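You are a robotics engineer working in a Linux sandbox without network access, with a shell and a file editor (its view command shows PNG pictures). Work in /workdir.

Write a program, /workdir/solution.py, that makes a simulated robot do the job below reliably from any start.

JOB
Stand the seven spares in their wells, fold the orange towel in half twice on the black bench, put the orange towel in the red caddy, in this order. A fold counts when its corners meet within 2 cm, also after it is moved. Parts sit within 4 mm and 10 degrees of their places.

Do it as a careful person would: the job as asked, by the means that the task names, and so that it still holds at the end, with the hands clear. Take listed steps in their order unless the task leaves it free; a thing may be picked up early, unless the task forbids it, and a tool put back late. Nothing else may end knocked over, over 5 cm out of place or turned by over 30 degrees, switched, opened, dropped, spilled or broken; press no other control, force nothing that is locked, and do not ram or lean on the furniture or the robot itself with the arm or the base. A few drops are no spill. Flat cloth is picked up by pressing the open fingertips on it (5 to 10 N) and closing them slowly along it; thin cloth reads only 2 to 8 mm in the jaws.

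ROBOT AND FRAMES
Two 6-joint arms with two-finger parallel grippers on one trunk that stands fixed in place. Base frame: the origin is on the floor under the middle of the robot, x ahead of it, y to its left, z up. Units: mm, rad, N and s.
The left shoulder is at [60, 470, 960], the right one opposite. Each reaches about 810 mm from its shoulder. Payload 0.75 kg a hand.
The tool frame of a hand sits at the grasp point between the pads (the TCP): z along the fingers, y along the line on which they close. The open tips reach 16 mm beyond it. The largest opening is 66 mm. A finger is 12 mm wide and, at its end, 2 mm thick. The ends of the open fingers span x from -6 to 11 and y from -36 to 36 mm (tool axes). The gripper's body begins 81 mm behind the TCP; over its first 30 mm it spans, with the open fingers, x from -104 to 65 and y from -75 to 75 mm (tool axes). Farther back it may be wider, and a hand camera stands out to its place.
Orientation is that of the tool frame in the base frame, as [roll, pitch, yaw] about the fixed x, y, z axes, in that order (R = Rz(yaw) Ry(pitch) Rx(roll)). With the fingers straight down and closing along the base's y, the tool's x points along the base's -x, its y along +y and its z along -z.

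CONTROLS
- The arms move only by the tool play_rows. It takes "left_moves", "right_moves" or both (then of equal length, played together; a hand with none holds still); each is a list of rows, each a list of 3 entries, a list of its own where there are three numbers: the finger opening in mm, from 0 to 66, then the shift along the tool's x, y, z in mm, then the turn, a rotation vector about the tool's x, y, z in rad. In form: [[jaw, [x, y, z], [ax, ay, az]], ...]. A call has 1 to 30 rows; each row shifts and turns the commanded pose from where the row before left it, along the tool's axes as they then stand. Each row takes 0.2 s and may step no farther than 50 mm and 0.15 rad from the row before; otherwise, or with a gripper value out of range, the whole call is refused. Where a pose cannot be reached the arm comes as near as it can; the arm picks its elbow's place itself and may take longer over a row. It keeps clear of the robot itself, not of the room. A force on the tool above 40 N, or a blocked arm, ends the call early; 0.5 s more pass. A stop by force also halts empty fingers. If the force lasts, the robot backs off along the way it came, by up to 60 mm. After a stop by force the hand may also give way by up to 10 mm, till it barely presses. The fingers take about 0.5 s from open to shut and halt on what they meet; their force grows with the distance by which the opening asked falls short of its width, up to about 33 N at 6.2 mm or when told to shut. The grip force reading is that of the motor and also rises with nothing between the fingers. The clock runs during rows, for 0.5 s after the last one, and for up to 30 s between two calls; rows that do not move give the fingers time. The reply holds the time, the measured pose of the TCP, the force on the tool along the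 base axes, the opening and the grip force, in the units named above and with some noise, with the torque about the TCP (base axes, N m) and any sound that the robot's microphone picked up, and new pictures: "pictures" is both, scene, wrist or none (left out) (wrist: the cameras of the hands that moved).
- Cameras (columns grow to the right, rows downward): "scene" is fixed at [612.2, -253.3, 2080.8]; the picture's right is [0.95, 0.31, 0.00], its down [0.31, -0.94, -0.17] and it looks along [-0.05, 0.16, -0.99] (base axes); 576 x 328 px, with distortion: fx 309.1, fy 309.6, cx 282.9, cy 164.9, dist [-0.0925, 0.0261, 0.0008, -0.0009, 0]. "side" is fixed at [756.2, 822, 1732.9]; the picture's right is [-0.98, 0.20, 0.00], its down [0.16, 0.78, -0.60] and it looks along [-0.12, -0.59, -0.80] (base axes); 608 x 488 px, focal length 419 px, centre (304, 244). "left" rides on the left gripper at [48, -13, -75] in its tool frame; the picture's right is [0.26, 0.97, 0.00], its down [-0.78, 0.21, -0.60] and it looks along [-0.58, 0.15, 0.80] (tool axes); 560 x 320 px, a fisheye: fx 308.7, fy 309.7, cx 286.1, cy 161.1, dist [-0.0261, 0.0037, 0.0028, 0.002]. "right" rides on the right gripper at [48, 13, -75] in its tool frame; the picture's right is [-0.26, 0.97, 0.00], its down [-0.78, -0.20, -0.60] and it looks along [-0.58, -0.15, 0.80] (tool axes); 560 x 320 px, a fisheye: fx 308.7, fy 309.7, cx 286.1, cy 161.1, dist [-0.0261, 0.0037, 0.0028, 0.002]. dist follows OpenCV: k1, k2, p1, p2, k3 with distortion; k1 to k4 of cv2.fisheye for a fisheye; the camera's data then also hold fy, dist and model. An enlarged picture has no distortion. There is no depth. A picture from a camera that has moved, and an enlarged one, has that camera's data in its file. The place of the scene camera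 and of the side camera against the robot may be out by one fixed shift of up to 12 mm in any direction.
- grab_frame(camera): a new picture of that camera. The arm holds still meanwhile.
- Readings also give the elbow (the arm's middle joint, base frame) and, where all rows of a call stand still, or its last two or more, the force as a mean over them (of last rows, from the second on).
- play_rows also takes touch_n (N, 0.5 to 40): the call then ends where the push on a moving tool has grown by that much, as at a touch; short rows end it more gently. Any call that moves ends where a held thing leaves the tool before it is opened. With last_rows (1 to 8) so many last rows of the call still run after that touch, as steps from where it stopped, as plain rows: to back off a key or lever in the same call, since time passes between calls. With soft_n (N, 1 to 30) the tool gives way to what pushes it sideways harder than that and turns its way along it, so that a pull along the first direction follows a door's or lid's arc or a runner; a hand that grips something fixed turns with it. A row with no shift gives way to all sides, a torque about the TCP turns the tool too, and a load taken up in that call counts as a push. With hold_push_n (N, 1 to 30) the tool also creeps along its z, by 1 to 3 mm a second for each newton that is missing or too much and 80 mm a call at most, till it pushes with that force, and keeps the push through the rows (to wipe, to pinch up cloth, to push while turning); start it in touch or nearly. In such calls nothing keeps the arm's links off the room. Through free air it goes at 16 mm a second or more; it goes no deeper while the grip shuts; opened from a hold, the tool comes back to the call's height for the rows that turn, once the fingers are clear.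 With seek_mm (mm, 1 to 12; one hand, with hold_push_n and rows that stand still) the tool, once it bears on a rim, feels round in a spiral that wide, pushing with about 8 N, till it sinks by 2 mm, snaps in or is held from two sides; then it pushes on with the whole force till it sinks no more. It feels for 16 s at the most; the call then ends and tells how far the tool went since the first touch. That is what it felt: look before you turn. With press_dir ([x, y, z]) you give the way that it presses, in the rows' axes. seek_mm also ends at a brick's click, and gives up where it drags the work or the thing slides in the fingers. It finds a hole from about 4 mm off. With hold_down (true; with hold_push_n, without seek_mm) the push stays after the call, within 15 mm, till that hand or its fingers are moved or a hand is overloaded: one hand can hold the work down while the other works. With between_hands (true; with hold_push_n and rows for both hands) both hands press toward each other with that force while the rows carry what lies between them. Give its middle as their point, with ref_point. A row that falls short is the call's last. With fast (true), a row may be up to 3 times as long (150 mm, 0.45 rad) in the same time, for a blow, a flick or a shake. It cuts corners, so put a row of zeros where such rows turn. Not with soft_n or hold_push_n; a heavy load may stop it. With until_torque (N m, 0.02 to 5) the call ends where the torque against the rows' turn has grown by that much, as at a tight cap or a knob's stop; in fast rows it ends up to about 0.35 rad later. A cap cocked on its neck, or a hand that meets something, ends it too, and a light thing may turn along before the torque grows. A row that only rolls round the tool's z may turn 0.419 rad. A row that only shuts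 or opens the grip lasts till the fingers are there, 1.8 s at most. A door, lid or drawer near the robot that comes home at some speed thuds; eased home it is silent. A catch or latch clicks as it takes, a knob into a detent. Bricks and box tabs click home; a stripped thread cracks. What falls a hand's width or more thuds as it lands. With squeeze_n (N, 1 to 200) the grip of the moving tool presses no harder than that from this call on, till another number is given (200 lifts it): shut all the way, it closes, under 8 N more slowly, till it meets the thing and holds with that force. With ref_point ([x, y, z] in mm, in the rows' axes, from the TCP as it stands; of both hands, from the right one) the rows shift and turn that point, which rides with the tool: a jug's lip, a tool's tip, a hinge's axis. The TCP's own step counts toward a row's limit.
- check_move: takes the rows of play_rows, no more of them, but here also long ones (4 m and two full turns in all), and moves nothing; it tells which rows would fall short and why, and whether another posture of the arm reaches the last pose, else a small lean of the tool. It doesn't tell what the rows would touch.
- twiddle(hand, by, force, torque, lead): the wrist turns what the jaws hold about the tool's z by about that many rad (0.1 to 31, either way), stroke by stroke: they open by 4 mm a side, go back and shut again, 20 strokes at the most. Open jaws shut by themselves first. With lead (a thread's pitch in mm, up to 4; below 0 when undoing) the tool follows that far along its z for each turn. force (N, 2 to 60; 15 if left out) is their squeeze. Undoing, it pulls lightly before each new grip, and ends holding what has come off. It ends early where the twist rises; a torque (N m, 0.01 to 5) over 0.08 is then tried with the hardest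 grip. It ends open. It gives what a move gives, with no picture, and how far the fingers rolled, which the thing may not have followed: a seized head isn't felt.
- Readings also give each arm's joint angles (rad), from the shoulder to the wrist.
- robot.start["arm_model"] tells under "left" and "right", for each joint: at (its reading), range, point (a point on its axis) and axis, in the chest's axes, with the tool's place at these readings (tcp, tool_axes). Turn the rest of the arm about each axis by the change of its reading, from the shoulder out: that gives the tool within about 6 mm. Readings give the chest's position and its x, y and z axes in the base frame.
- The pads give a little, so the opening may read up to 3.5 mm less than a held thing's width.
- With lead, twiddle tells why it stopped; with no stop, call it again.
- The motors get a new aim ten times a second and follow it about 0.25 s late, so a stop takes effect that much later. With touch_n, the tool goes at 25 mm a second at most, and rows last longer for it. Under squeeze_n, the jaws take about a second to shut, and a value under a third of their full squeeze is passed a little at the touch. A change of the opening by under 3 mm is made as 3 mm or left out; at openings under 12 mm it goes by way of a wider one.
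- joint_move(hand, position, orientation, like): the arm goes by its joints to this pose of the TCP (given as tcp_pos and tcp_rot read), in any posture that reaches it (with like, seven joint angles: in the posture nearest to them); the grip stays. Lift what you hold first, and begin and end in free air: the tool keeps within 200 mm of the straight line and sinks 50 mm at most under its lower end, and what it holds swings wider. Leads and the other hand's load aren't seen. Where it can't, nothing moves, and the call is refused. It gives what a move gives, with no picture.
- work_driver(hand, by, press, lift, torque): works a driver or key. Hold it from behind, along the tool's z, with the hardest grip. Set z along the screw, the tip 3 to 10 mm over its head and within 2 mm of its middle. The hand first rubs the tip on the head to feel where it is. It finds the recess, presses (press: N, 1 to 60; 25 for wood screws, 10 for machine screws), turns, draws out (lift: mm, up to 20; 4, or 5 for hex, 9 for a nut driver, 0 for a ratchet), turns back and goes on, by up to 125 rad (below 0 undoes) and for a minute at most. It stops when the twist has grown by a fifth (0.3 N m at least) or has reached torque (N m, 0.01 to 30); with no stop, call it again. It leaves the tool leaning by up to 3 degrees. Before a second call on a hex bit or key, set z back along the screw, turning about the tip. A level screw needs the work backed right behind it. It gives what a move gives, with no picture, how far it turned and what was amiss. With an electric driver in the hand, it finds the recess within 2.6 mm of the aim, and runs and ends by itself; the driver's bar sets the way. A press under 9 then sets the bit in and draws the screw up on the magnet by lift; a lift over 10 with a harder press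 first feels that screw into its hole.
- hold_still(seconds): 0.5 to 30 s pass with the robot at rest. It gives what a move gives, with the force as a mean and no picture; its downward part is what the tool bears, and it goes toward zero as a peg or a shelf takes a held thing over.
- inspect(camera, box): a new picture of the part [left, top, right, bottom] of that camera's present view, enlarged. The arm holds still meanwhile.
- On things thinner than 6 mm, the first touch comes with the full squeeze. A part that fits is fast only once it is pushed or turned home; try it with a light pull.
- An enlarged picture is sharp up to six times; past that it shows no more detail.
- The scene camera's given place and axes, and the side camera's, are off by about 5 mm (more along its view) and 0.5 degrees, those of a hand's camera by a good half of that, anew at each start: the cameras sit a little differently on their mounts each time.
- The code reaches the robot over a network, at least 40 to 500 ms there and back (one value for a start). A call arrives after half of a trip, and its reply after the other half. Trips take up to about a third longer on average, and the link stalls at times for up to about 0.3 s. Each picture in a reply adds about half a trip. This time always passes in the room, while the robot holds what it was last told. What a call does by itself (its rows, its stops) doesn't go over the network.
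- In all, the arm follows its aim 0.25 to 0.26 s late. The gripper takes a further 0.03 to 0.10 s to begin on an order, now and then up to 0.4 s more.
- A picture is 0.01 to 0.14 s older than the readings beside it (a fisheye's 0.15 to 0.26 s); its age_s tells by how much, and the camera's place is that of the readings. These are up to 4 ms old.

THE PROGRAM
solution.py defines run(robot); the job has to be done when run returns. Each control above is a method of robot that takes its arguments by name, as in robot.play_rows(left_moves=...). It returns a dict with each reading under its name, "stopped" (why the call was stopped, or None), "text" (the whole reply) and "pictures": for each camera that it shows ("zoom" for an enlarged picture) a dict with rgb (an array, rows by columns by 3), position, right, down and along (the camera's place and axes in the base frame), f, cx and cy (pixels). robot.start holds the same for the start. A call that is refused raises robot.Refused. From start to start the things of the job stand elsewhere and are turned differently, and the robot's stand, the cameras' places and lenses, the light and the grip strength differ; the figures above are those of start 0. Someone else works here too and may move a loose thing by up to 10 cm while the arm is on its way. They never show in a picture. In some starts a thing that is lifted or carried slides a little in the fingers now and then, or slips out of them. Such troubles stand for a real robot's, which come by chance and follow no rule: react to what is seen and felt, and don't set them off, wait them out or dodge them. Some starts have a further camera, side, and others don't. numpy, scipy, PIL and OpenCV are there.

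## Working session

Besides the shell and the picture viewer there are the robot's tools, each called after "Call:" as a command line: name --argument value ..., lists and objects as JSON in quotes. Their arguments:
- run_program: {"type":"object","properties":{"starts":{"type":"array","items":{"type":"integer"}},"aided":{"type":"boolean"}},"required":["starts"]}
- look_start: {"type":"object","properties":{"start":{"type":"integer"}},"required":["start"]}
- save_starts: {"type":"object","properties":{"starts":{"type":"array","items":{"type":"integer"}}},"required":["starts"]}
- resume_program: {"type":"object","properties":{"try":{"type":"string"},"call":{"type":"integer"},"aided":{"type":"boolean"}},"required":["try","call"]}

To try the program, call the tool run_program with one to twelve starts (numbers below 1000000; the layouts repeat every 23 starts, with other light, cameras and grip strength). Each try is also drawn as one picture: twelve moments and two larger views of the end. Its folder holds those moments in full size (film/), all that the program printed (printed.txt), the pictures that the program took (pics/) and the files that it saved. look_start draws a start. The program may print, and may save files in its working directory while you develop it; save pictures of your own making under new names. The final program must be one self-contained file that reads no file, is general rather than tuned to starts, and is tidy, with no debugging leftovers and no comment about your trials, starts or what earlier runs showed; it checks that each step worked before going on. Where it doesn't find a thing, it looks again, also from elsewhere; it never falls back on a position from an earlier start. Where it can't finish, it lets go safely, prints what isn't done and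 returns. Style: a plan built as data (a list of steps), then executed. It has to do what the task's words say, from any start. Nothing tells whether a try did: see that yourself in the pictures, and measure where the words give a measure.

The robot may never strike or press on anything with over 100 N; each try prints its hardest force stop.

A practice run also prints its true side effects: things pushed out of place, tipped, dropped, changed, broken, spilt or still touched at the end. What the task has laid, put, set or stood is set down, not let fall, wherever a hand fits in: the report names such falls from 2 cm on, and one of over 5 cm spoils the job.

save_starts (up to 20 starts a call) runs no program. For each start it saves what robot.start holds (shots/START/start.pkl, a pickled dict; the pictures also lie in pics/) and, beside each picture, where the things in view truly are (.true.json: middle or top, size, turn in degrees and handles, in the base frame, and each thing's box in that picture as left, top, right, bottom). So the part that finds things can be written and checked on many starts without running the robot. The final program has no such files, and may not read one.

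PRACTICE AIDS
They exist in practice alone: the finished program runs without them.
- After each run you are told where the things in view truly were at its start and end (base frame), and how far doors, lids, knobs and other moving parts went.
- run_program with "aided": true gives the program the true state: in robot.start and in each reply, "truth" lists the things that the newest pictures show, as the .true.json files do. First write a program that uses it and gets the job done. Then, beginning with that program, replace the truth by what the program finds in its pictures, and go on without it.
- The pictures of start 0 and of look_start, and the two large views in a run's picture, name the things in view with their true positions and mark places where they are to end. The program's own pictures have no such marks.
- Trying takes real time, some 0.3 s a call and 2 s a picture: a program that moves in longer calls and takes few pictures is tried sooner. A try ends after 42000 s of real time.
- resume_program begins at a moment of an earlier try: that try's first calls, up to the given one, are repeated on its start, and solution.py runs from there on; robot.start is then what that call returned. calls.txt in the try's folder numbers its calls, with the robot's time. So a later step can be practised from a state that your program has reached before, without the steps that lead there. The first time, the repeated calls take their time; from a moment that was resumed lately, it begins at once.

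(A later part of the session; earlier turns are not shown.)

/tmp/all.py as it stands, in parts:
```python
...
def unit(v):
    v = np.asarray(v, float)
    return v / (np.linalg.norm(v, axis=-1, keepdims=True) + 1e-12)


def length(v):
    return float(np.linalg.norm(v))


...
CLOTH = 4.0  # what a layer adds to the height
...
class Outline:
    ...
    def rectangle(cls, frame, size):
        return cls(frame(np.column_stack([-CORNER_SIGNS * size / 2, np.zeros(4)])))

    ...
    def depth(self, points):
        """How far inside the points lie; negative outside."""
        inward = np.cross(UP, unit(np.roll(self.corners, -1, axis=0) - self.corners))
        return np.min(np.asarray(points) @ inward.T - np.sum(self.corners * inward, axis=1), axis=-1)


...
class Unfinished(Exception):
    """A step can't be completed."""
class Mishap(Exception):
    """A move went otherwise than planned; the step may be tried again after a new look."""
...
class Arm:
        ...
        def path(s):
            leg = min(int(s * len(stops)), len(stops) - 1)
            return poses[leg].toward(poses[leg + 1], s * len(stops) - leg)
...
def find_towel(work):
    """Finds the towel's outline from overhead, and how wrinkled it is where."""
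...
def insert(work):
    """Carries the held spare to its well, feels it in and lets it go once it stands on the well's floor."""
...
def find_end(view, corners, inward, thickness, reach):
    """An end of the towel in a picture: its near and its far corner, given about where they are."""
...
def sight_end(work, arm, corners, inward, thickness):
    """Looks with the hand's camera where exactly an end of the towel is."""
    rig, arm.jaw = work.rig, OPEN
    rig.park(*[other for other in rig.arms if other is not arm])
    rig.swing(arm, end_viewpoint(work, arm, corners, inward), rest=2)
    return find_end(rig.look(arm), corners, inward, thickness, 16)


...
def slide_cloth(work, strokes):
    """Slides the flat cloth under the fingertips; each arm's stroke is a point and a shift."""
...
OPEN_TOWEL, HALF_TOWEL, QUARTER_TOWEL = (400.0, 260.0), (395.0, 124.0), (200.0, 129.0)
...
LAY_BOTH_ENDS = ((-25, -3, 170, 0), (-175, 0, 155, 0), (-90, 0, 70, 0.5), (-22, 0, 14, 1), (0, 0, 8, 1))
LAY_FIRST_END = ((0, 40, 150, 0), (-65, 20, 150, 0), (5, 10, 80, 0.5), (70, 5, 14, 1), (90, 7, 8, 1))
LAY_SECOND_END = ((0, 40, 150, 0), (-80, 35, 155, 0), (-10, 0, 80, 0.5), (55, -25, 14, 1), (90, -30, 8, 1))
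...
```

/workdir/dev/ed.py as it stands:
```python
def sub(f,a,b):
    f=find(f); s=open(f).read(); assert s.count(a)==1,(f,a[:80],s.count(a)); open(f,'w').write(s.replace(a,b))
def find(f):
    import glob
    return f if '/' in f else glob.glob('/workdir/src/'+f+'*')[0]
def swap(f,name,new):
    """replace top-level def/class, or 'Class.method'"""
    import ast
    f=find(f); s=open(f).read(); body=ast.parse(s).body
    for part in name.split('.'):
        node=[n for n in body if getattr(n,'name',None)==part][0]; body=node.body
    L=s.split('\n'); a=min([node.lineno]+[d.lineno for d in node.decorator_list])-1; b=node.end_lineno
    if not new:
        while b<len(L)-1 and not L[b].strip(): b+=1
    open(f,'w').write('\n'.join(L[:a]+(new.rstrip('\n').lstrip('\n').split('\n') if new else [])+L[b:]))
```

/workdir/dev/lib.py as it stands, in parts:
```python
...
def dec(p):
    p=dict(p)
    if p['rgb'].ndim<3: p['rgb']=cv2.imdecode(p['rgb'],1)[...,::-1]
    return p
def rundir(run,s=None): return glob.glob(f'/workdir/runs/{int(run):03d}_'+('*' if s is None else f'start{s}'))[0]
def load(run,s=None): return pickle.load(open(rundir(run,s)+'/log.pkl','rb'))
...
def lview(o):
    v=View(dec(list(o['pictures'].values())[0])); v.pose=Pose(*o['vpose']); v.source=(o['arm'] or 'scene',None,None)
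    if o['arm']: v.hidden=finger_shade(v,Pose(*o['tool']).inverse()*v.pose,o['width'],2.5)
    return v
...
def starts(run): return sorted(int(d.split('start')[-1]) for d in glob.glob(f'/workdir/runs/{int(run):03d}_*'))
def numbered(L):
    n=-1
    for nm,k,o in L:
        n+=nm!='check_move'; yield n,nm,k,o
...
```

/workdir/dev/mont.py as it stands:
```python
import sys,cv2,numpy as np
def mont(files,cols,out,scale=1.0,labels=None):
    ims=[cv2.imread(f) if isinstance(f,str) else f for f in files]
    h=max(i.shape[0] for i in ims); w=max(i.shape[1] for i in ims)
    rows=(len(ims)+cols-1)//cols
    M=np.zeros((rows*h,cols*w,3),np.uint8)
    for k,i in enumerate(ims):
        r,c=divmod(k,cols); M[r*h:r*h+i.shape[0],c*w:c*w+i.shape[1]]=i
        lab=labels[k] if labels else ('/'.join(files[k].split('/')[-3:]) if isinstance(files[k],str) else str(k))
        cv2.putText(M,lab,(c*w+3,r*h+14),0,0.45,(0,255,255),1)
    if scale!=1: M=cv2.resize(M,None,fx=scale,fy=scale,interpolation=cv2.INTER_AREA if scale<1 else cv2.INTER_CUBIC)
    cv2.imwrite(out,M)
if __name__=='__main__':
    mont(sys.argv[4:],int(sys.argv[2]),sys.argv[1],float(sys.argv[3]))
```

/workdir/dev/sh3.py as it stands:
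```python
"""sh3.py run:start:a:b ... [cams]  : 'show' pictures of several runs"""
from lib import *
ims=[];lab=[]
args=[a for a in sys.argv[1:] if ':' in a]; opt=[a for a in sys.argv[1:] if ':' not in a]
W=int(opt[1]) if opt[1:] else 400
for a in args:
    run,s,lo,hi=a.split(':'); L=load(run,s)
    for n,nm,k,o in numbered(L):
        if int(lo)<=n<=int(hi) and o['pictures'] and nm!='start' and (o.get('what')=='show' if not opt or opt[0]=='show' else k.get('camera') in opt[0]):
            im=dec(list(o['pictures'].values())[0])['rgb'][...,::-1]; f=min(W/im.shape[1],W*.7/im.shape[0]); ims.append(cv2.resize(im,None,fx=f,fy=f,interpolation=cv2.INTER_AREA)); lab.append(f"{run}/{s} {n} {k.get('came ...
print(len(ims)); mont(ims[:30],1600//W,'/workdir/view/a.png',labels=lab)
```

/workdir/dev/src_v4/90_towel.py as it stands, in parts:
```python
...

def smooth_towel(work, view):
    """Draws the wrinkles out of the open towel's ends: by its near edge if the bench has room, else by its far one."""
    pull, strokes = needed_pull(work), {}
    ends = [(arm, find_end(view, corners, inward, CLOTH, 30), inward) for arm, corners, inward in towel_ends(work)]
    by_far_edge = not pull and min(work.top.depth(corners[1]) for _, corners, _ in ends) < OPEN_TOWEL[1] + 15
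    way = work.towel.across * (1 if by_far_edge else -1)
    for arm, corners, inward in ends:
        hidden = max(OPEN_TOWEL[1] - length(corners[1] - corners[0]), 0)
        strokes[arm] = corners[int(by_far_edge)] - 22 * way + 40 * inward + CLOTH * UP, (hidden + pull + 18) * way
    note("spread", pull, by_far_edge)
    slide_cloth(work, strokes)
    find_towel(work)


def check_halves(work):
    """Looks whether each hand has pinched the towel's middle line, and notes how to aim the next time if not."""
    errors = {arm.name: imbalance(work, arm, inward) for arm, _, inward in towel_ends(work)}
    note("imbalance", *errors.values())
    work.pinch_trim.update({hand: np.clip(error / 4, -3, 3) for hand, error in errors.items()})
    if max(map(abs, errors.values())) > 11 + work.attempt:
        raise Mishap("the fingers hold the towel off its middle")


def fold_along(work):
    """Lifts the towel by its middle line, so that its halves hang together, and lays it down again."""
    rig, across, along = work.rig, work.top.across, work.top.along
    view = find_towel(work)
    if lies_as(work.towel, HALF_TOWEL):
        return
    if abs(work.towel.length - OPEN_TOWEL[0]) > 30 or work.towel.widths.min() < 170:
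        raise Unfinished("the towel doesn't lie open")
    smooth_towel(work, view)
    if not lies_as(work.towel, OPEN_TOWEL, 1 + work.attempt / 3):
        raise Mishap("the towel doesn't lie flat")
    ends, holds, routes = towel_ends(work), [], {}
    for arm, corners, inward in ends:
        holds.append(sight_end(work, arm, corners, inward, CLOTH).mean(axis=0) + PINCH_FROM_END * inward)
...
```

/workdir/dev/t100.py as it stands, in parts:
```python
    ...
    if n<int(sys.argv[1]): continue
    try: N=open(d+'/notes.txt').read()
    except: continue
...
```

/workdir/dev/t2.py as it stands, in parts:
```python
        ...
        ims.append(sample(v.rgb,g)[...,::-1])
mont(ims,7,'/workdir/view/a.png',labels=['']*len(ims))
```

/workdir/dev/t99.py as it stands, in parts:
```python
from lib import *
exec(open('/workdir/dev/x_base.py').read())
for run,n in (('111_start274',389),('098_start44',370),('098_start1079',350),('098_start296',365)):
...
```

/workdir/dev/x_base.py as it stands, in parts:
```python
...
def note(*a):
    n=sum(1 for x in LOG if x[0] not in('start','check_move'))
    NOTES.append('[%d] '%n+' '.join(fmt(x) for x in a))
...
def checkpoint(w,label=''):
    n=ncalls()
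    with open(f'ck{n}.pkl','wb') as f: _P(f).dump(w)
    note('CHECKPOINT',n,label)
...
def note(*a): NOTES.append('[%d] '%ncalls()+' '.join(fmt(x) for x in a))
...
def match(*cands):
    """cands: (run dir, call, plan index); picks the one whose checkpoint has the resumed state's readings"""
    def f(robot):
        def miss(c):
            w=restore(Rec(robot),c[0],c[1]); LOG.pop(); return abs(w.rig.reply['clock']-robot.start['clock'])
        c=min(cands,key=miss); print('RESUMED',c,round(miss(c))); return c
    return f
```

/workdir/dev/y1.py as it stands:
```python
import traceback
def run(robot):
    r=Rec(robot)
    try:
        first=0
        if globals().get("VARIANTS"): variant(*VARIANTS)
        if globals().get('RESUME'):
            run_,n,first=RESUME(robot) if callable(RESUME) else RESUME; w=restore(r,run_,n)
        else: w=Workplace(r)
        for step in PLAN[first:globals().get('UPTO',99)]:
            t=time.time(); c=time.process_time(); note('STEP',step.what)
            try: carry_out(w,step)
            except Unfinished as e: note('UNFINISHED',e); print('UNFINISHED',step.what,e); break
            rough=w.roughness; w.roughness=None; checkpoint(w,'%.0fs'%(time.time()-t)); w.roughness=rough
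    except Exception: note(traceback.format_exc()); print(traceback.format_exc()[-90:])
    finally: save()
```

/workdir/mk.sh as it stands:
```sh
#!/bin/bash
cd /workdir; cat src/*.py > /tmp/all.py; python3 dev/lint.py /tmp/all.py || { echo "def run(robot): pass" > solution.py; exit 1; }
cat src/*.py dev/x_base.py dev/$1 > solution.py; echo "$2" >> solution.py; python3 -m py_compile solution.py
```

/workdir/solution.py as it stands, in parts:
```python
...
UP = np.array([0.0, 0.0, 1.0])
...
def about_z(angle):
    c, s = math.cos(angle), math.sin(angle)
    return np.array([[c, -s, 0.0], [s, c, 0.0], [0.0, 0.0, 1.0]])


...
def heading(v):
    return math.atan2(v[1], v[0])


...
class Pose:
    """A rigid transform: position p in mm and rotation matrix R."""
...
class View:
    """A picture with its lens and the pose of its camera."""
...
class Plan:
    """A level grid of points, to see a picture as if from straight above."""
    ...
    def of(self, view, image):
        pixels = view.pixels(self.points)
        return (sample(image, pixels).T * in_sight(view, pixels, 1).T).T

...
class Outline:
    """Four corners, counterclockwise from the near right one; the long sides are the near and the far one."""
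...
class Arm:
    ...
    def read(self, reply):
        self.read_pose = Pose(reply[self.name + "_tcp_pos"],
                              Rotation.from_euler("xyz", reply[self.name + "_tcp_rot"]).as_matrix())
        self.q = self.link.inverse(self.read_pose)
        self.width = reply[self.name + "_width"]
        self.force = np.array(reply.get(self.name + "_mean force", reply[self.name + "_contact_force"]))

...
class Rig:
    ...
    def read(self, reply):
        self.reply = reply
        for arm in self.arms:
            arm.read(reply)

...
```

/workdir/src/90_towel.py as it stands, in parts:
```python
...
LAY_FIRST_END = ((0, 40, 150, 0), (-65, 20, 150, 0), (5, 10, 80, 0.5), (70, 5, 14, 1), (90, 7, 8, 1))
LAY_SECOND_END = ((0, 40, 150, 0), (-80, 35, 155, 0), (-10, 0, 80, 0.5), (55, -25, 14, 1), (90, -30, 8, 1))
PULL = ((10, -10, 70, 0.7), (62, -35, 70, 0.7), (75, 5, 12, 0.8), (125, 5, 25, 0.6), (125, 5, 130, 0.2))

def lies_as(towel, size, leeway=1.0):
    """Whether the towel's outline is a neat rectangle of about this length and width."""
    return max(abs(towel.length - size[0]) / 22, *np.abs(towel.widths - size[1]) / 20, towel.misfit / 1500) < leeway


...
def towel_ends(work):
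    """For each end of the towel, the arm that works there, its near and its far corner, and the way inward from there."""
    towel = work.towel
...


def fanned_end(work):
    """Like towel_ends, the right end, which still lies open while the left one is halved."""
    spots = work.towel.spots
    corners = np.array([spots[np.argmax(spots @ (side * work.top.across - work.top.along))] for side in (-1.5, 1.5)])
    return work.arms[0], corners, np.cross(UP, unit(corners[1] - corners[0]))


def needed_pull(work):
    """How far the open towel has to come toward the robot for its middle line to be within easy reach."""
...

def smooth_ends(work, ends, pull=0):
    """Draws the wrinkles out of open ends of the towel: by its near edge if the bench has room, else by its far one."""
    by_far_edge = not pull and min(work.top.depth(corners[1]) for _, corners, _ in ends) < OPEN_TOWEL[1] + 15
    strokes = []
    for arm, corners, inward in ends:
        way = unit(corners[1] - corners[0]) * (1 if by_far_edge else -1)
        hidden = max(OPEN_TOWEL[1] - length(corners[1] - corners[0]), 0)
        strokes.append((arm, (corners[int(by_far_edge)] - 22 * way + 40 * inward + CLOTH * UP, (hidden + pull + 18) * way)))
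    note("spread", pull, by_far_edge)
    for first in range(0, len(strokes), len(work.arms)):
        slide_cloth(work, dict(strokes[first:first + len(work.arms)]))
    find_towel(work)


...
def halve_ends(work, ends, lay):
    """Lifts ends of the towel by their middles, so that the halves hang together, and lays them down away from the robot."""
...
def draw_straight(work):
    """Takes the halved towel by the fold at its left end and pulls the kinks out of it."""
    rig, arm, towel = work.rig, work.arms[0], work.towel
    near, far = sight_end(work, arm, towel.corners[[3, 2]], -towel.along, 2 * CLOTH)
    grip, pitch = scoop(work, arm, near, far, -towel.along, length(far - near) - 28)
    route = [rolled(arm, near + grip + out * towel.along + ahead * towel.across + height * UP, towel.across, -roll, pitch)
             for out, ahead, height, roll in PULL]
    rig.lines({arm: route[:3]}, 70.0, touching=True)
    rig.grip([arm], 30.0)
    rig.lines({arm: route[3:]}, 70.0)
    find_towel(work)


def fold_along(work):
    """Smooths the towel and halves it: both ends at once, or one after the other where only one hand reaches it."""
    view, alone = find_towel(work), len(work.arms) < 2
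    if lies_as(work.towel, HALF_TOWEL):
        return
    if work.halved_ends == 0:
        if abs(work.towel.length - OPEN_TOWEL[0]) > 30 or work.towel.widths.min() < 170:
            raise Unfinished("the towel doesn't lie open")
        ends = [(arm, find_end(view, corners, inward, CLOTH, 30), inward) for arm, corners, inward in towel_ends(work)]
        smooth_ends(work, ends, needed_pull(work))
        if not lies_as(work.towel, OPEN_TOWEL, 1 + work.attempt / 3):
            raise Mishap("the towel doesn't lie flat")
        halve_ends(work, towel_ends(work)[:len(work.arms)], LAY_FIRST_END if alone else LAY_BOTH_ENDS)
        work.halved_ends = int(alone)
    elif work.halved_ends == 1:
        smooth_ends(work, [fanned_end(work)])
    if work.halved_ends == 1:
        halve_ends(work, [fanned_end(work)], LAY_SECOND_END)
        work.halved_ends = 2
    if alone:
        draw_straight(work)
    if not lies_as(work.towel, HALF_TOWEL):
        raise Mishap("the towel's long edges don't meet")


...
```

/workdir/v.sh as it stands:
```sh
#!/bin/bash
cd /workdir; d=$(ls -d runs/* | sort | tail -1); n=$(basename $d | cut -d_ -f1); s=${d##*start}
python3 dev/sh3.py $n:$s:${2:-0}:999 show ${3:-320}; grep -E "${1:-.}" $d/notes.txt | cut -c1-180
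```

Call:
run_program --starts '[44,136,159,1056,1148,1079]' --aided true

```text
start 44: the program ran to its end; ended at 1431 s after 688 calls; force stops 0; side effects: none; picture: runs/113_start44/film.png
truly, at the start (base frame, mm): grease pot middle [592.0, -853.0, 770.0], turned -93.0 degrees; small descaler bottle middle [698.0, -532.0, 788.0], turned -75.0 degrees; yellow thermostat carton middle [566.0, -739.0, 781.0], turned -38.0 degrees; drain valve middle [485.0, -598.0, 774.0], turned -102.0 degrees; anode rod middle [396.0, -545.0, 794.0], turned -165.0 degrees; sealant stick middle [651.0, -728.0, 782.0], turned -132.0 degrees; blue lamp carton middle [400.0, -626.0, 773.0], turned 73.0 degrees; orange towel middle [299.0, -833.0, 751.0], its own corners [[68.0, -889.0, 749.0], [250.0, -1063.0, 751.0], [525.0, -773.0, 749.0], [349.0, -605.0, 749.0]], 97% lying open; black bench top [370.0, -971.0, 746.0], turned -138.0 degrees; red caddy top [-14.0, -1137.0, 750.0], turned -138.0 degrees; red caddy middle [13.0, -1113.0, 761.0], turned -138.0 degrees
truly, at the end (base frame, mm): grease pot middle [187.0, -1142.0, 774.0], turned -157.0 degrees; small descaler bottle middle [152.0, -1103.0, 792.0], turned -157.0 degrees; yellow thermostat carton middle [119.0, -1067.0, 785.0], turned 42.0 degrees; drain valve middle [88.0, -1033.0, 778.0], turned 165.0 degrees; anode rod middle [58.0, -1000.0, 798.0], turned 132.0 degrees; sealant stick middle [30.0, -967.0, 786.0], turned -179.0 degrees; blue lamp carton middle [-1.0, -934.0, 777.0], turned 43.0 degrees; orange towel middle [343.0, -812.0, 754.0], its own corners [[168.0, -922.0, 749.0], [178.0, -927.0, 749.0], [450.0, -637.0, 749.0], [438.0, -632.0, 754.0]], 48% lying open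; black bench top [370.0, -971.0, 746.0], turned -138.0 degrees; red caddy top [-14.0, -1137.0, 750.0], turned -138.0 degrees
While trying to stand the descaler bottle in its well: the right hand lost its hold
While trying to stand the thermostat carton in its well: the right hand lost its hold
While trying to stand the thermostat carton in its well: the thermostat carton isn't where it was seen
While trying to stand the thermostat carton in its well: the thermostat carton isn't where it was seen
While trying to stand the thermostat carton in its well: the thermostat carton isn't where it was seen
While trying to stand the thermostat carton in its well: the thermostat carton isn't where it was seen
While trying to stand the thermostat carton in its well: the thermostat carton isn't where it was seen
While trying to fold the towel in half along its length: the towel's long edges don't meet
While trying to fold the towel in half along its length: the towel isn't where it was seen
While trying to fold the towel in half along its length: the towel isn't where it was seen
While trying to fold the towel in half along its length: the towel isn't where it was seen
While trying to fold the towel in half along its length: the towel isn't where it was seen
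While trying to fold the towel in half along its length: the towel isn't where it was seen
While trying to fold the towel in half along its length: the towel isn't where it was seen
While trying to fold the towel in half along its length: the towel isn't where it was seen
While trying to fold the towel in half along its length: the towel isn't where it was seen
While trying to fold the towel in half along its length: the towel isn't where it was seen
UNFINISHED fold the towel in half along its length it went wrong 10 times

start 136: the program ran to its end; ended at 956 s after 462 calls; force stops 0; side effects: none; picture: runs/113_start136/film.png
truly, at the start (base frame, mm): grease pot middle [592.0, -853.0, 772.0], turned -93.0 degrees; small descaler bottle middle [698.0, -532.0, 790.0], turned -75.0 degrees; yellow thermostat carton middle [566.0, -739.0, 783.0], turned -38.0 degrees; drain valve middle [485.0, -598.0, 776.0], turned -102.0 degrees; anode rod middle [396.0, -545.0, 797.0], turned -165.0 degrees; sealant stick middle [651.0, -728.0, 784.0], turned -132.0 degrees; blue lamp carton middle [400.0, -626.0, 776.0], turned 73.0 degrees; orange towel middle [299.0, -833.0, 753.0], its own corners [[68.0, -889.0, 751.0], [250.0, -1063.0, 753.0], [525.0, -773.0, 751.0], [349.0, -605.0, 751.0]], 97% lying open; black bench top [370.0, -971.0, 748.0], turned -138.0 degrees; red caddy top [-14.0, -1137.0, 752.0], turned -138.0 degrees
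truly, at the end (base frame, mm): grease pot middle [188.0, -1142.0, 776.0], turned -156.0 degrees; small descaler bottle middle [152.0, -1103.0, 794.0], turned -138.0 degrees; yellow thermostat carton middle [120.0, -1066.0, 787.0], turned -139.0 degrees; drain valve middle [88.0, -1033.0, 780.0], turned -166.0 degrees; anode rod middle [58.0, -1000.0, 801.0], turned 135.0 degrees; sealant stick middle [30.0, -968.0, 788.0], turned 166.0 degrees; blue lamp carton middle [-1.0, -934.0, 780.0], turned 43.0 degrees; orange towel middle [-10.0, -1089.0, 767.0], its own corners [[-51.0, -986.0, 760.0], [-51.0, -990.0, 755.0], [-52.0, -992.0, 774.0], [-48.0, -981.0, 768.0]], 27% lying open; black bench top [370.0, -971.0, 748.0], turned -138.0 degrees; red caddy top [-14.0, -1137.0, 752.0], turned -138.0 degrees
While trying to put the towel in the caddy: the towel isn't where it was seen
While trying to put the towel in the caddy: the towel doesn't lie folded in the caddy
UNFINISHED put the towel in the caddy the towel isn't folded

start 159: the program ran to its end; ended at 1859 s after 743 calls; force stops 0; side effects: none; picture: runs/113_start159/film.png
truly, at the start (base frame, mm): grease pot middle [592.0, -853.0, 773.0], turned -93.0 degrees; small descaler bottle middle [698.0, -532.0, 791.0], turned -75.0 degrees; yellow thermostat carton middle [566.0, -739.0, 784.0], turned -38.0 degrees; drain valve middle [485.0, -598.0, 777.0], turned -102.0 degrees; anode rod middle [396.0, -545.0, 797.0], turned -165.0 degrees; sealant stick middle [651.0, -728.0, 785.0], turned -132.0 degrees; blue lamp carton middle [400.0, -626.0, 776.0], turned 73.0 degrees; orange towel middle [299.0, -833.0, 753.0], its own corners [[68.0, -889.0, 752.0], [250.0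, -1063.0, 754.0], [525.0, -773.0, 752.0], [349.0, -605.0, 752.0]], 97% lying open; black bench top [370.0, -971.0, 749.0], turned -138.0 degrees; red caddy top [-14.0, -1137.0, 753.0], turned -138.0 degrees
truly, at the end (base frame, mm): grease pot middle [188.0, -1141.0, 777.0], turned -156.0 degrees; small descaler bottle middle [153.0, -1102.0, 795.0], turned -137.0 degrees; yellow thermostat carton middle [120.0, -1067.0, 788.0], turned -138.0 degrees; drain valve middle [89.0, -1033.0, 781.0], turned -166.0 degrees; anode rod middle [59.0, -1000.0, 801.0], turned 133.0 degrees; sealant stick middle [30.0, -967.0, 789.0], turned -179.0 degrees; blue lamp carton middle [-1.0, -934.0, 780.0], turned 44.0 degrees; orange towel middle [357.0, -781.0, 761.0], its own corners [[265.0, -791.0, 756.0], [258.0, -811.0, 751.0], [251.0, -791.0, 781.0], [244.0, -804.0, 765.0]], 27% lying open; black bench top [370.0, -971.0, 749.0], turned -138.0 degrees; red caddy top [-14.0, -1137.0, 753.0], turned -138.0 degrees
While trying to square the towel's corners: the towel's corners don't meet
While trying to square the towel's corners: the towel's corners don't meet
While trying to square the towel's corners: the towel's corners don't meet
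While trying to square the towel's corners: the towel's corners don't meet
While trying to square the towel's corners: the towel's corners don't meet
While trying to square the towel's corners: the towel's corners don't meet
While trying to square the towel's corners: the towel's corners don't meet
While trying to square the towel's corners: the towel's corners don't meet
While trying to square the towel's corners: the towel's corners don't meet
While trying to square the towel's corners: the towel's corners don't meet
UNFINISHED square the towel's corners it went wrong 10 times

start 1056: the program ran to its end; ended at 1096 s after 505 calls; force stops 0; side effects: none; picture: runs/113_start1056/film.png
truly, at the start (base frame, mm): grease pot middle [592.0, -853.0, 768.0], turned -93.0 degrees; small descaler bottle middle [698.0, -532.0, 786.0], turned -75.0 degrees; yellow thermostat carton middle [566.0, -739.0, 779.0], turned -38.0 degrees; drain valve middle [485.0, -598.0, 772.0], turned -102.0 degrees; anode rod middle [396.0, -545.0, 793.0], turned -165.0 degrees; sealant stick middle [651.0, -728.0, 780.0], turned -132.0 degrees; blue lamp carton middle [400.0, -626.0, 772.0], turned 73.0 degrees; orange towel middle [299.0, -833.0, 749.0], its own corners [[68.0, -889.0, 747.0], [250.0, -1063.0, 749.0], [525.0, -773.0, 747.0], [349.0, -605.0, 747.0]], 97% lying open; black bench top [370.0, -971.0, 744.0], turned -138.0 degrees; red caddy top [-14.0, -1137.0, 748.0], turned -138.0 degrees; red caddy middle [13.0, -1113.0, 759.0], turned -138.0 degrees
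truly, at the end (base frame, mm): grease pot middle [187.0, -1142.0, 772.0], turned -156.0 degrees; small descaler bottle middle [152.0, -1103.0, 790.0], turned -153.0 degrees; yellow thermostat carton middle [120.0, -1068.0, 783.0], turned -138.0 degrees; drain valve middle [88.0, -1033.0, 776.0], turned -168.0 degrees; anode rod middle [58.0, -1000.0, 797.0], turned 133.0 degrees; sealant stick middle [29.0, -968.0, 784.0], turned 180.0 degrees; blue lamp carton middle [0.0, -936.0, 776.0], turned 42.0 degrees; orange towel middle [0.0, -1096.0, 761.0], its own corners [[-41.0, -995.0, 755.0], [-58.0, -996.0, 751.0], [-24.0, -999.0, 767.0], [-47.0, -989.0, 762.0]], 27% lying open; black bench top [370.0, -971.0, 744.0], turned -138.0 degrees; red caddy top [-14.0, -1137.0, 748.0], turned -138.0 degrees
While trying to put the towel in the caddy: the towel doesn't lie folded in the caddy
UNFINISHED put the towel in the caddy the towel isn't folded

start 1148: the program ran to its end; ended at 932 s after 476 calls; force stops 0; side effects: none; picture: runs/113_start1148/film.png
truly, at the start (base frame, mm): grease pot middle [592.0, -853.0, 768.0], turned -93.0 degrees; small descaler bottle middle [698.0, -532.0, 786.0], turned -75.0 degrees; yellow thermostat carton middle [566.0, -739.0, 779.0], turned -38.0 degrees; drain valve middle [485.0, -598.0, 772.0], turned -102.0 degrees; anode rod middle [396.0, -545.0, 792.0], turned -165.0 degrees; sealant stick middle [651.0, -728.0, 780.0], turned -132.0 degrees; blue lamp carton middle [400.0, -626.0, 771.0], turned 73.0 degrees; orange towel middle [299.0, -833.0, 749.0], its own corners [[68.0, -889.0, 747.0], [250.0, -1063.0, 749.0], [525.0, -773.0, 747.0], [349.0, -605.0, 747.0]], 97% lying open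; black bench top [370.0, -971.0, 744.0], turned -138.0 degrees; red caddy top [-14.0, -1137.0, 748.0], turned -138.0 degrees
truly, at the end (base frame, mm): grease pot middle [188.0, -1141.0, 772.0], turned -156.0 degrees; small descaler bottle middle [152.0, -1103.0, 790.0], turned -152.0 degrees; yellow thermostat carton middle [120.0, -1068.0, 783.0], turned -138.0 degrees; drain valve middle [88.0, -1033.0, 776.0], turned -165.0 degrees; anode rod middle [58.0, -1000.0, 796.0], turned 133.0 degrees; sealant stick middle [29.0, -967.0, 784.0], turned -179.0 degrees; blue lamp carton middle [0.0, -935.0, 775.0], turned 44.0 degrees; orange towel middle [341.0, -815.0, 754.0], its own corners [[161.0, -926.0, 747.0], [185.0, -922.0, 747.0], [475.0, -667.0, 747.0], [436.0, -655.0, 747.0]], 48% lying open; black bench top [370.0, -971.0, 744.0], turned -138.0 degrees; red caddy top [-14.0, -1137.0, 748.0], turned -138.0 degrees
While trying to fold the towel in half along its length: the towel's long edges don't meet
While trying to fold the towel in half along its length: the towel isn't where it was seen
While trying to fold the towel in half along its length: the towel isn't where it was seen
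While trying to fold the towel in half along its length: the towel isn't where it was seen
While trying to fold the towel in half along its length: the towel isn't where it was seen
While trying to fold the towel in half along its length: the towel isn't where it was seen
While trying to fold the towel in half along its length: the towel isn't where it was seen
While trying to fold the towel in half along its length: the towel isn't where it was seen
While trying to fold the towel in half along its length: the towel isn't where it was seen
While trying to fold the towel in half along its length: the towel isn't where it was seen
UNFINISHED fold the towel in half along its length it went wrong 10 times

start 1079: the program ran to its end; ended at 1115 s after 611 calls; force stops 0; side effects: none; picture: runs/113_start1079/film.png
truly, at the start (base frame, mm): grease pot middle [85.0, 1026.0, 774.0], turned 42.0 degrees; small descaler bottle middle [-217.0, 875.0, 792.0], turned 60.0 degrees; yellow thermostat carton middle [23.0, 928.0, 785.0], turned 97.0 degrees; drain valve middle [-20.0, 770.0, 778.0], turned 33.0 degrees; anode rod middle [6.0, 670.0, 798.0], turned -30.0 degrees; sealant stick middle [-45.0, 980.0, 786.0], turned 3.0 degrees; blue lamp carton middle [60.0, 730.0, 777.0], turned -152.0 degrees; orange towel middle [278.0, 805.0, 754.0], its own corners [[480.0, 681.0, 753.0], [474.0, 933.0, 755.0], [76.0, 923.0, 753.0], [81.0, 680.0, 753.0]], 97% lying open; black bench top [325.0, 953.0, 750.0], turned -3.0 degrees; red caddy top [714.0, 799.0, 754.0], turned -3.0 degrees
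truly, at the end (base frame, mm): grease pot middle [576.0, 944.0, 778.0], turned -20.0 degrees; small descaler bottle middle [572.0, 891.0, 796.0], turned -33.0 degrees; yellow thermostat carton middle [571.0, 843.0, 789.0], turned -3.0 degrees; drain valve middle [567.0, 797.0, 782.0], turned -48.0 degrees; anode rod middle [566.0, 753.0, 802.0], turned -30.0 degrees; sealant stick middle [564.0, 709.0, 790.0], turned -59.0 degrees; blue lamp carton middle [562.0, 666.0, 781.0], turned 177.0 degrees; orange towel middle [92.0, 760.0, 761.0], its own corners [[279.0, 711.0, 752.0], [302.0, 743.0, 752.0], [-94.0, 703.0, 761.0], [-117.0, 712.0, 765.0]], 42% lying open; black bench top [325.0, 953.0, 750.0], turned -3.0 degrees; red caddy top [715.0, 799.0, 754.0], turned -3.0 degrees
While trying to check that all spares stand in their wells: the anode rod lies otherwise than it seemed
While trying to check that all spares stand in their wells: the anode rod had to be seated again
While trying to fold the towel in half along its length: the fingers hold the towel off its middle
While trying to fold the towel in half along its length: the towel isn't where it was seen
While trying to fold the towel in half along its length: the towel isn't where it was seen
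While trying to fold the towel in half along its length: the towel isn't where it was seen
While trying to fold the towel in half along its length: the towel isn't where it was seen
While trying to fold the towel in half along its length: the towel isn't where it was seen
While trying to fold the towel in half along its length: the towel's long edges don't meet
While trying to fold the towel in half along its length: the towel's long edges don't meet
While trying to fold the towel in half along its length: the towel's long edges don't meet
While trying to fold the towel in half along its length: the towel isn't where it was seen
UNFINISHED fold the towel in half along its length it went wrong 10 times
```

```bash
cd /workdir && cp dev/final_v3.py solution.py && cat > dev/sh4.py <<'EOF'
"""sh4.py run starts... : one row per start of the towel's overhead crops from the fold on"""
from lib import *
rows=[]; run=sys.argv[1]; K=9
for s in sys.argv[2:]:
    L=load(run,s); N=open(rundir(run,s)+'/notes.txt').read()
    m=re.search(r'\[(\d+)\] STEP (fold|square|put)',N); base=int(re.match(r'\[(\d+)',N)[1]); n0=int(m[1])-base
    ims=[]; last=None
    for n,nm,k,o in numbered(L):
        if n>=n0 and o.get('what') in('show','towel') and 'corners' in o:
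            c=o['corners']
            if last is not None and np.abs(c-last).max()<3: continue
            last=c; v=View(dec(list(o['pictures'].values())[0])); v.pose=Pose(*o['vpose']); O=Outline(c)
            half=235 if O.length>280 else 135
            im=Plan(Pose(O.middle+5*UP,about_z(heading(O.across))),(half*.72,half),half/122).of(v,v.rgb)[::-1,:,::-1].copy()
            im=cv2.resize(im,(176,244)); cv2.putText(im,f'{s} {n+base}',(2,12),0,.42,(0,255,255),1); ims.append(im)
    ims=ims[-K:] if len(ims)<=K+2 else ims[2:2+K]
    rows.append(np.hstack(ims+[np.zeros_like(ims[0])]*(K-len(ims))))
cv2.imwrite('/workdir/view/a.png',np.vstack(rows))
EOF
cd dev && python3 sh4.py 113 44 136 159 1056 1148 1079
```

```text
(no output)
```

View /workdir/view/a.png

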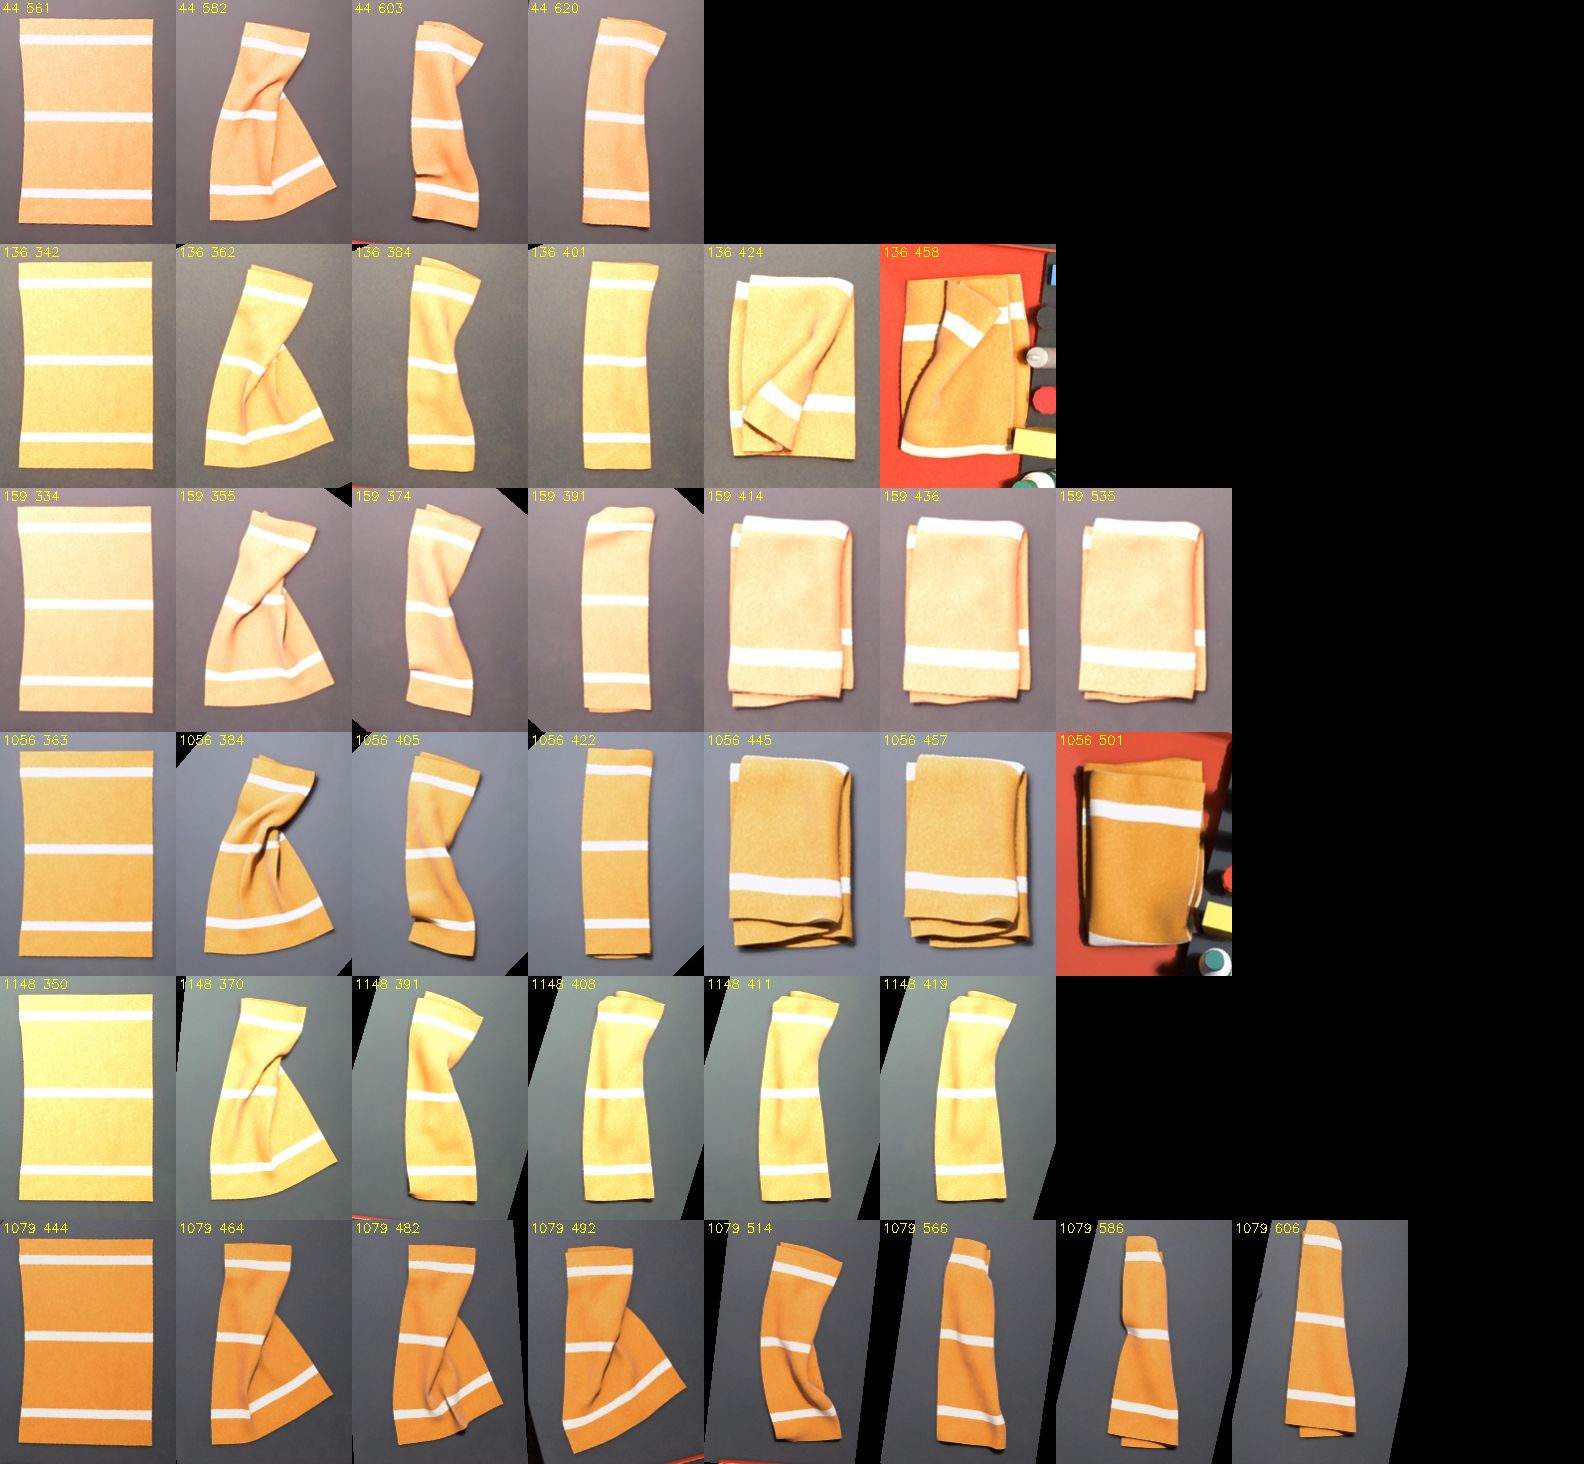

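```bash
cd /workdir && cp -r src dev/src_v5 && cat > /tmp/e.py <<'EOF'
import sys; sys.path.insert(0,'/workdir/dev')
from ed import *
swap('90','fanned_end','''
def loose_end(work, side):
    """Like towel_ends, the left (1) or the right (-1) end of a towel whose outline is no rectangle."""
    spots, top = work.towel.spots, work.top
    corners = np.array([spots[np.argmax(spots @ (far * top.across + side * top.along))] for far in (-1.2, 1.2)])
    return work.arms[0], corners, side * np.cross(unit(corners[1] - corners[0]), UP)
''')
swap('90','smooth_ends','''
def smooth_ends(work, ends, pull=0):
    """Draws the wrinkles out of open ends of the towel and pulls them this far toward the robot, if the bench has room."""
    by_far_edge = pull < 0 if pull else min(work.top.depth(corners[1]) for _, corners, _ in ends) < OPEN_TOWEL[1] + 15
    strokes = {}
    for arm, corners, inward in ends:
        way = unit(corners[1] - corners[0]) * (1 if by_far_edge else -1)
        hidden = max(OPEN_TOWEL[1] - length(corners[1] - corners[0]), 0)
        strokes[arm] = corners[int(by_far_edge)] - 22 * way + 40 * inward + CLOTH * UP, (hidden + abs(pull) + 18) * way
    note("spread", pull, by_far_edge)
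    slide_cloth(work, strokes)
    return find_towel(work)
''')
swap('90','fold_along','''
def smooth_towel(work, view):
    """Makes the open towel lie flat. A lone hand turns it too, against the turn that halving one end will give it."""
    if abs(work.towel.length - OPEN_TOWEL[0]) > 30 or work.towel.widths.min() < 170:
        raise Unfinished("the towel doesn't lie open")
    ends = [(arm, find_end(view, corners, inward, CLOTH, 30), inward) for arm, corners, inward in towel_ends(work)]
    if len(work.arms) > 1:
        smooth_ends(work, ends, needed_pull(work))
    else:
        for side, margin in LONE_MARGINS:
            end = loose_end(work, side)
            smooth_ends(work, [end], (end[1][1] - work.top.corners[0]) @ work.top.across - OPEN_TOWEL[1] - margin)
    if not lies_as(work.towel, OPEN_TOWEL, 1 + work.attempt / 3):
        raise Mishap("the towel doesn't lie flat")


def fold_along(work):
    """Smooths the towel and halves it: both ends at once, or one after the other where only one hand reaches it."""
    view, alone = find_towel(work), len(work.arms) < 2
    if lies_as(work.towel, HALF_TOWEL):
        return
    if work.halved_ends == 0:
        smooth_towel(work, view)
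        halve_ends(work, towel_ends(work)[:len(work.arms)], LAY_FIRST_END if alone else LAY_BOTH_ENDS)
        work.halved_ends = int(alone)
    elif work.halved_ends == 1:
        smooth_ends(work, [loose_end(work, -1)])
    if work.halved_ends == 1:
        rough=work.roughness; work.roughness=None; checkpoint(work); work.roughness=rough
        halve_ends(work, [loose_end(work, -1)], LAY_SECOND_END)
        work.halved_ends = 2
    if alone and not lies_as(work.towel, HALF_TOWEL, 0.5):
        draw_straight(work)
    if not lies_as(work.towel, HALF_TOWEL):
        raise Mishap("the towel's long edges don't meet")
''')
sub('90','''    rig, arm, towel = work.rig, work.arms[0], work.towel
    near, far = sight_end(work, arm, towel.corners[[3, 2]], -towel.along, 2 * CLOTH)
''','''    rig, arm, towel = work.rig, work.arms[0], work.towel
    near, far = sight_end(work, *loose_end(work, 1), 2 * CLOTH)
''')
sub('90','PULL = ((10, -10, 70, 0.7), (62, -35, 70, 0.7), (75, 5, 12, 0.8), (125, 5, 25, 0.6), (125, 5, 130, 0.2))','LONE_MARGINS = ((1, 25), (-1, 95))\nPULL = ((10, 0, 70, 0.7), (65, 5, 70, 0.7), (80, 35, 12, 0.8), (130, 35, 25, 0.6), (130, 35, 130, 0.2))')
sub('90','(-80, 35, 155, 0), (-10, 0, 80, 0.5), (55, -25, 14, 1), (90, -30, 8, 1))','(-145, 55, 150, 0), (-80, 20, 75, 0.5), (-18, -5, 14, 1), (8, -12, 8, 1))')
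EOF
python3 /tmp/e.py && ./mk.sh y1.py "TRIES=2;SHOW=2;peek=lambda *a:0;RESUME=('098_start274',309,11);UPTO=13"; for s in 44 136 159 1056 1148; do grep -E "TRUE" runs/113_start$s/notes.txt | sed 's/.*gaps//' | uniq | sed -n 3,9p | cut -c1-26 | tr '\n' ' '; echo; done
```

```text
LINT undefined checkpoint in fold_along
 (254 3 363 388 390 363)  (28 13 352 366 375 343)  (11 13 398 396 401 393) 
 (256 11 374 388 398 369)  (33 20 371 389 405 355)  (4 7 394 398 399 393)  (6 11 8 8 6 13)  (4 12 2 6 6 9) 
 (255 21 359 391 394 370)  (16 21 366 371 381 357)  (13 7 368 363 359 372)  (13 21 15 22 4 17)  (13 20 16 20 5 14)  (16 14 19 17 9 11)  (16 15 20 17 9 12) 
 (255 14 368 386 397 364)  (15 14 354 356 367 344)  (9 13 389 399 386 402)  (22 30 36 13 17 17)  (21 24 39 4 20 19)  (22 24 39 6 18 19)  (22 23 39 4 18 18) 
 (254 8 363 390 395 364)  (20 22 377 376 390 363)  (24 41 386 386 407 366) 
```

Call:
resume_program --try "098_start274" --call 309 --aided true

```text
start 274: the program ran to its end; ended at 546 s after 0 calls; force stops 0; side effects: none; picture: runs/114_start274/film.png
truly, at the start (base frame, mm): grease pot middle [592.0, -853.0, 771.0], turned -93.0 degrees; small descaler bottle middle [698.0, -532.0, 789.0], turned -75.0 degrees; yellow thermostat carton middle [566.0, -739.0, 782.0], turned -38.0 degrees; drain valve middle [485.0, -598.0, 775.0], turned -102.0 degrees; anode rod middle [396.0, -545.0, 796.0], turned -165.0 degrees; sealant stick middle [651.0, -728.0, 783.0], turned -132.0 degrees; blue lamp carton middle [400.0, -626.0, 775.0], turned 73.0 degrees; orange towel middle [299.0, -833.0, 752.0], its own corners [[68.0, -889.0, 750.0], [250.0, -1063.0, 752.0], [525.0, -773.0, 750.0], [349.0, -605.0, 750.0]], 97% lying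 open; black bench top [370.0, -971.0, 747.0], turned -138.0 degrees; red caddy top [-14.0, -1137.0, 751.0], turned -138.0 degrees; red caddy middle [13.0, -1113.0, 762.0], turned -138.0 degrees
truly, at the end (base frame, mm): grease pot middle [187.0, -1141.0, 775.0], turned -157.0 degrees; small descaler bottle middle [152.0, -1103.0, 793.0], turned -154.0 degrees; yellow thermostat carton middle [120.0, -1067.0, 786.0], turned -139.0 degrees; drain valve middle [88.0, -1033.0, 779.0], turned -167.0 degrees; anode rod middle [58.0, -999.0, 800.0], turned 132.0 degrees; sealant stick middle [29.0, -967.0, 787.0], turned 179.0 degrees; blue lamp carton middle [0.0, -934.0, 779.0], turned 44.0 degrees; orange towel middle [299.0, -833.0, 752.0], its own corners [[68.0, -889.0, 750.0], [250.0, -1063.0, 752.0], [525.0, -773.0, 750.0], [349.0, -605.0, 750.0]], 97% lying open; black bench top [370.0, -971.0, 747.0], turned -138.0 degrees; red caddy top [-14.0, -1137.0, 751.0], turned -138.0 degrees; red caddy middle [13.0, -1113.0, 762.0], turned -138.0 degrees
```

```bash
cd /workdir && sed -i '/checkpoint(work)/d' src/90_towel.py && cat dev/y1.py > dev/y7.py && cat >> dev/y7.py <<'EOF'

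_he=halve_ends
def halve_ends(work,ends,lay):
    _he(work,ends,lay); rough=work.roughness; work.roughness=None; work.halved_ends+=1; checkpoint(work); work.halved_ends-=1; work.roughness=rough
EOF
./mk.sh y7.py "TRIES=2;SHOW=2;peek=lambda *a:0;RESUME=('098_start274',309,11);UPTO=13" && wc -l solution.py
```

```text
2928 solution.py
```

Call:
resume_program --try "098_start274" --call 309 --aided true

```text
start 274: the program ran to its end; ended at 834 s after 120 calls; force stops 0; side effects: none; picture: runs/115_start274/film.png
truly, at the start (base frame, mm): grease pot middle [592.0, -853.0, 771.0], turned -93.0 degrees; small descaler bottle middle [698.0, -532.0, 789.0], turned -75.0 degrees; yellow thermostat carton middle [566.0, -739.0, 782.0], turned -38.0 degrees; drain valve middle [485.0, -598.0, 775.0], turned -102.0 degrees; anode rod middle [396.0, -545.0, 796.0], turned -165.0 degrees; sealant stick middle [651.0, -728.0, 783.0], turned -132.0 degrees; blue lamp carton middle [400.0, -626.0, 775.0], turned 73.0 degrees; orange towel middle [299.0, -833.0, 752.0], its own corners [[68.0, -889.0, 750.0], [250.0, -1063.0, 752.0], [525.0, -773.0, 750.0], [349.0, -605.0, 750.0]], 97% lying open; black bench top [370.0, -971.0, 747.0], turned -138.0 degrees; red caddy top [-14.0, -1137.0, 751.0], turned -138.0 degrees; red caddy middle [13.0, -1113.0, 762.0], turned -138.0 degrees
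truly, at the end (base frame, mm): grease pot middle [187.0, -1141.0, 775.0], turned -157.0 degrees; small descaler bottle middle [152.0, -1103.0, 793.0], turned -154.0 degrees; yellow thermostat carton middle [120.0, -1067.0, 786.0], turned -139.0 degrees; drain valve middle [88.0, -1033.0, 779.0], turned -167.0 degrees; anode rod middle [58.0, -999.0, 800.0], turned 132.0 degrees; sealant stick middle [29.0, -967.0, 787.0], turned 179.0 degrees; blue lamp carton middle [0.0, -934.0, 779.0], turned 44.0 degrees; orange towel middle [412.0, -775.0, 755.0], its own corners [[216.0, -820.0, 753.0], [207.0, -837.0, 750.0], [557.0, -653.0, 750.0], [566.0, -644.0, 750.0]], 50% lying open; black bench top [370.0, -971.0, 747.0], turned -138.0 degrees; red caddy top [-14.0, -1137.0, 751.0], turned -138.0 degrees
While trying to fold the towel in half along its length: the towel's long edges don't meet
While trying to fold the towel in half across: the towel isn't where it was seen
While trying to fold the towel in half across: the towel is out of the right arm's reach
UNFINISHED fold the towel in half across it went wrong 2 times
```

```bash
cd /workdir && ./v.sh "TRUE|MISHAP|UNFIN|reach|stagger|STEP|Error|spread|CHECK" 0 320
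```

```text
11
[309] STEP fold the towel in half along its length
[313] TRUE ((68 -889 1) (250 -1063 3) (525 -773 1) (349 -605 1)) 0.97 gaps (252 243 400 400 471 469)
[313] spread 25.00 False
[322] TRUE ((70 -885 1) (260 -1060 5) (509 -751 1) (317 -583 1)) 0.99 gaps (258 255 397 390 459 480)
[322] spread -13.00 True
[335] TRUE ((83 -907 1) (278 -1074 5) (507 -756 1) (314 -590 1)) 0.97 gaps (257 255 392 392 450 485)
[357] TRUE ((103 -884 1) (331 -1000 8) (400 -665 4) (408 -658 1)) 0.63 gaps (256 11 342 380 369 351)
[357] CHECKPOINT 357 
[379] TRUE ((142 -866 1) (164 -858 1) (400 -666 4) (408 -658 1)) 0.42 gaps (23 11 304 338 326 315)
[379] CHECKPOINT 379 
[396] TRUE ((159 -851 3) (161 -858 1) (480 -678 1) (478 -673 1)) 0.44 gaps (7 5 366 365 365 367)
[396] MISHAP fold the towel in half along its length the towel's long edges don't meet
[399] TRUE ((159 -851 3) (161 -858 1) (480 -678 1) (478 -673 1)) 0.44 gaps (7 5 366 365 365 367)
[402] reach right 24 0.03
[416] TRUE ((216 -820 4) (207 -837 1) (557 -653 1) (566 -644 1)) 0.50 gaps (19 13 395 392 380 408)
[416] CHECKPOINT 416 317s
[416] STEP fold the towel in half across
[418] TRUE ((216 -820 4) (207 -837 1) (557 -653 1) (566 -644 1)) 0.50 gaps (19 13 395 392 380 408)
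[421] MISHAP fold the towel in half across the towel isn't where it was seen
[426] TRUE ((216 -820 4) (207 -837 1) (557 -653 1) (566 -644 1)) 0.50 gaps (19 13 395 392 380 408)
[429] reach right 24 -0.43
[429] MISHAP fold the towel in half across the towel is out of the right arm's reach
[429] UNFINISHED it went wrong 2 times
```

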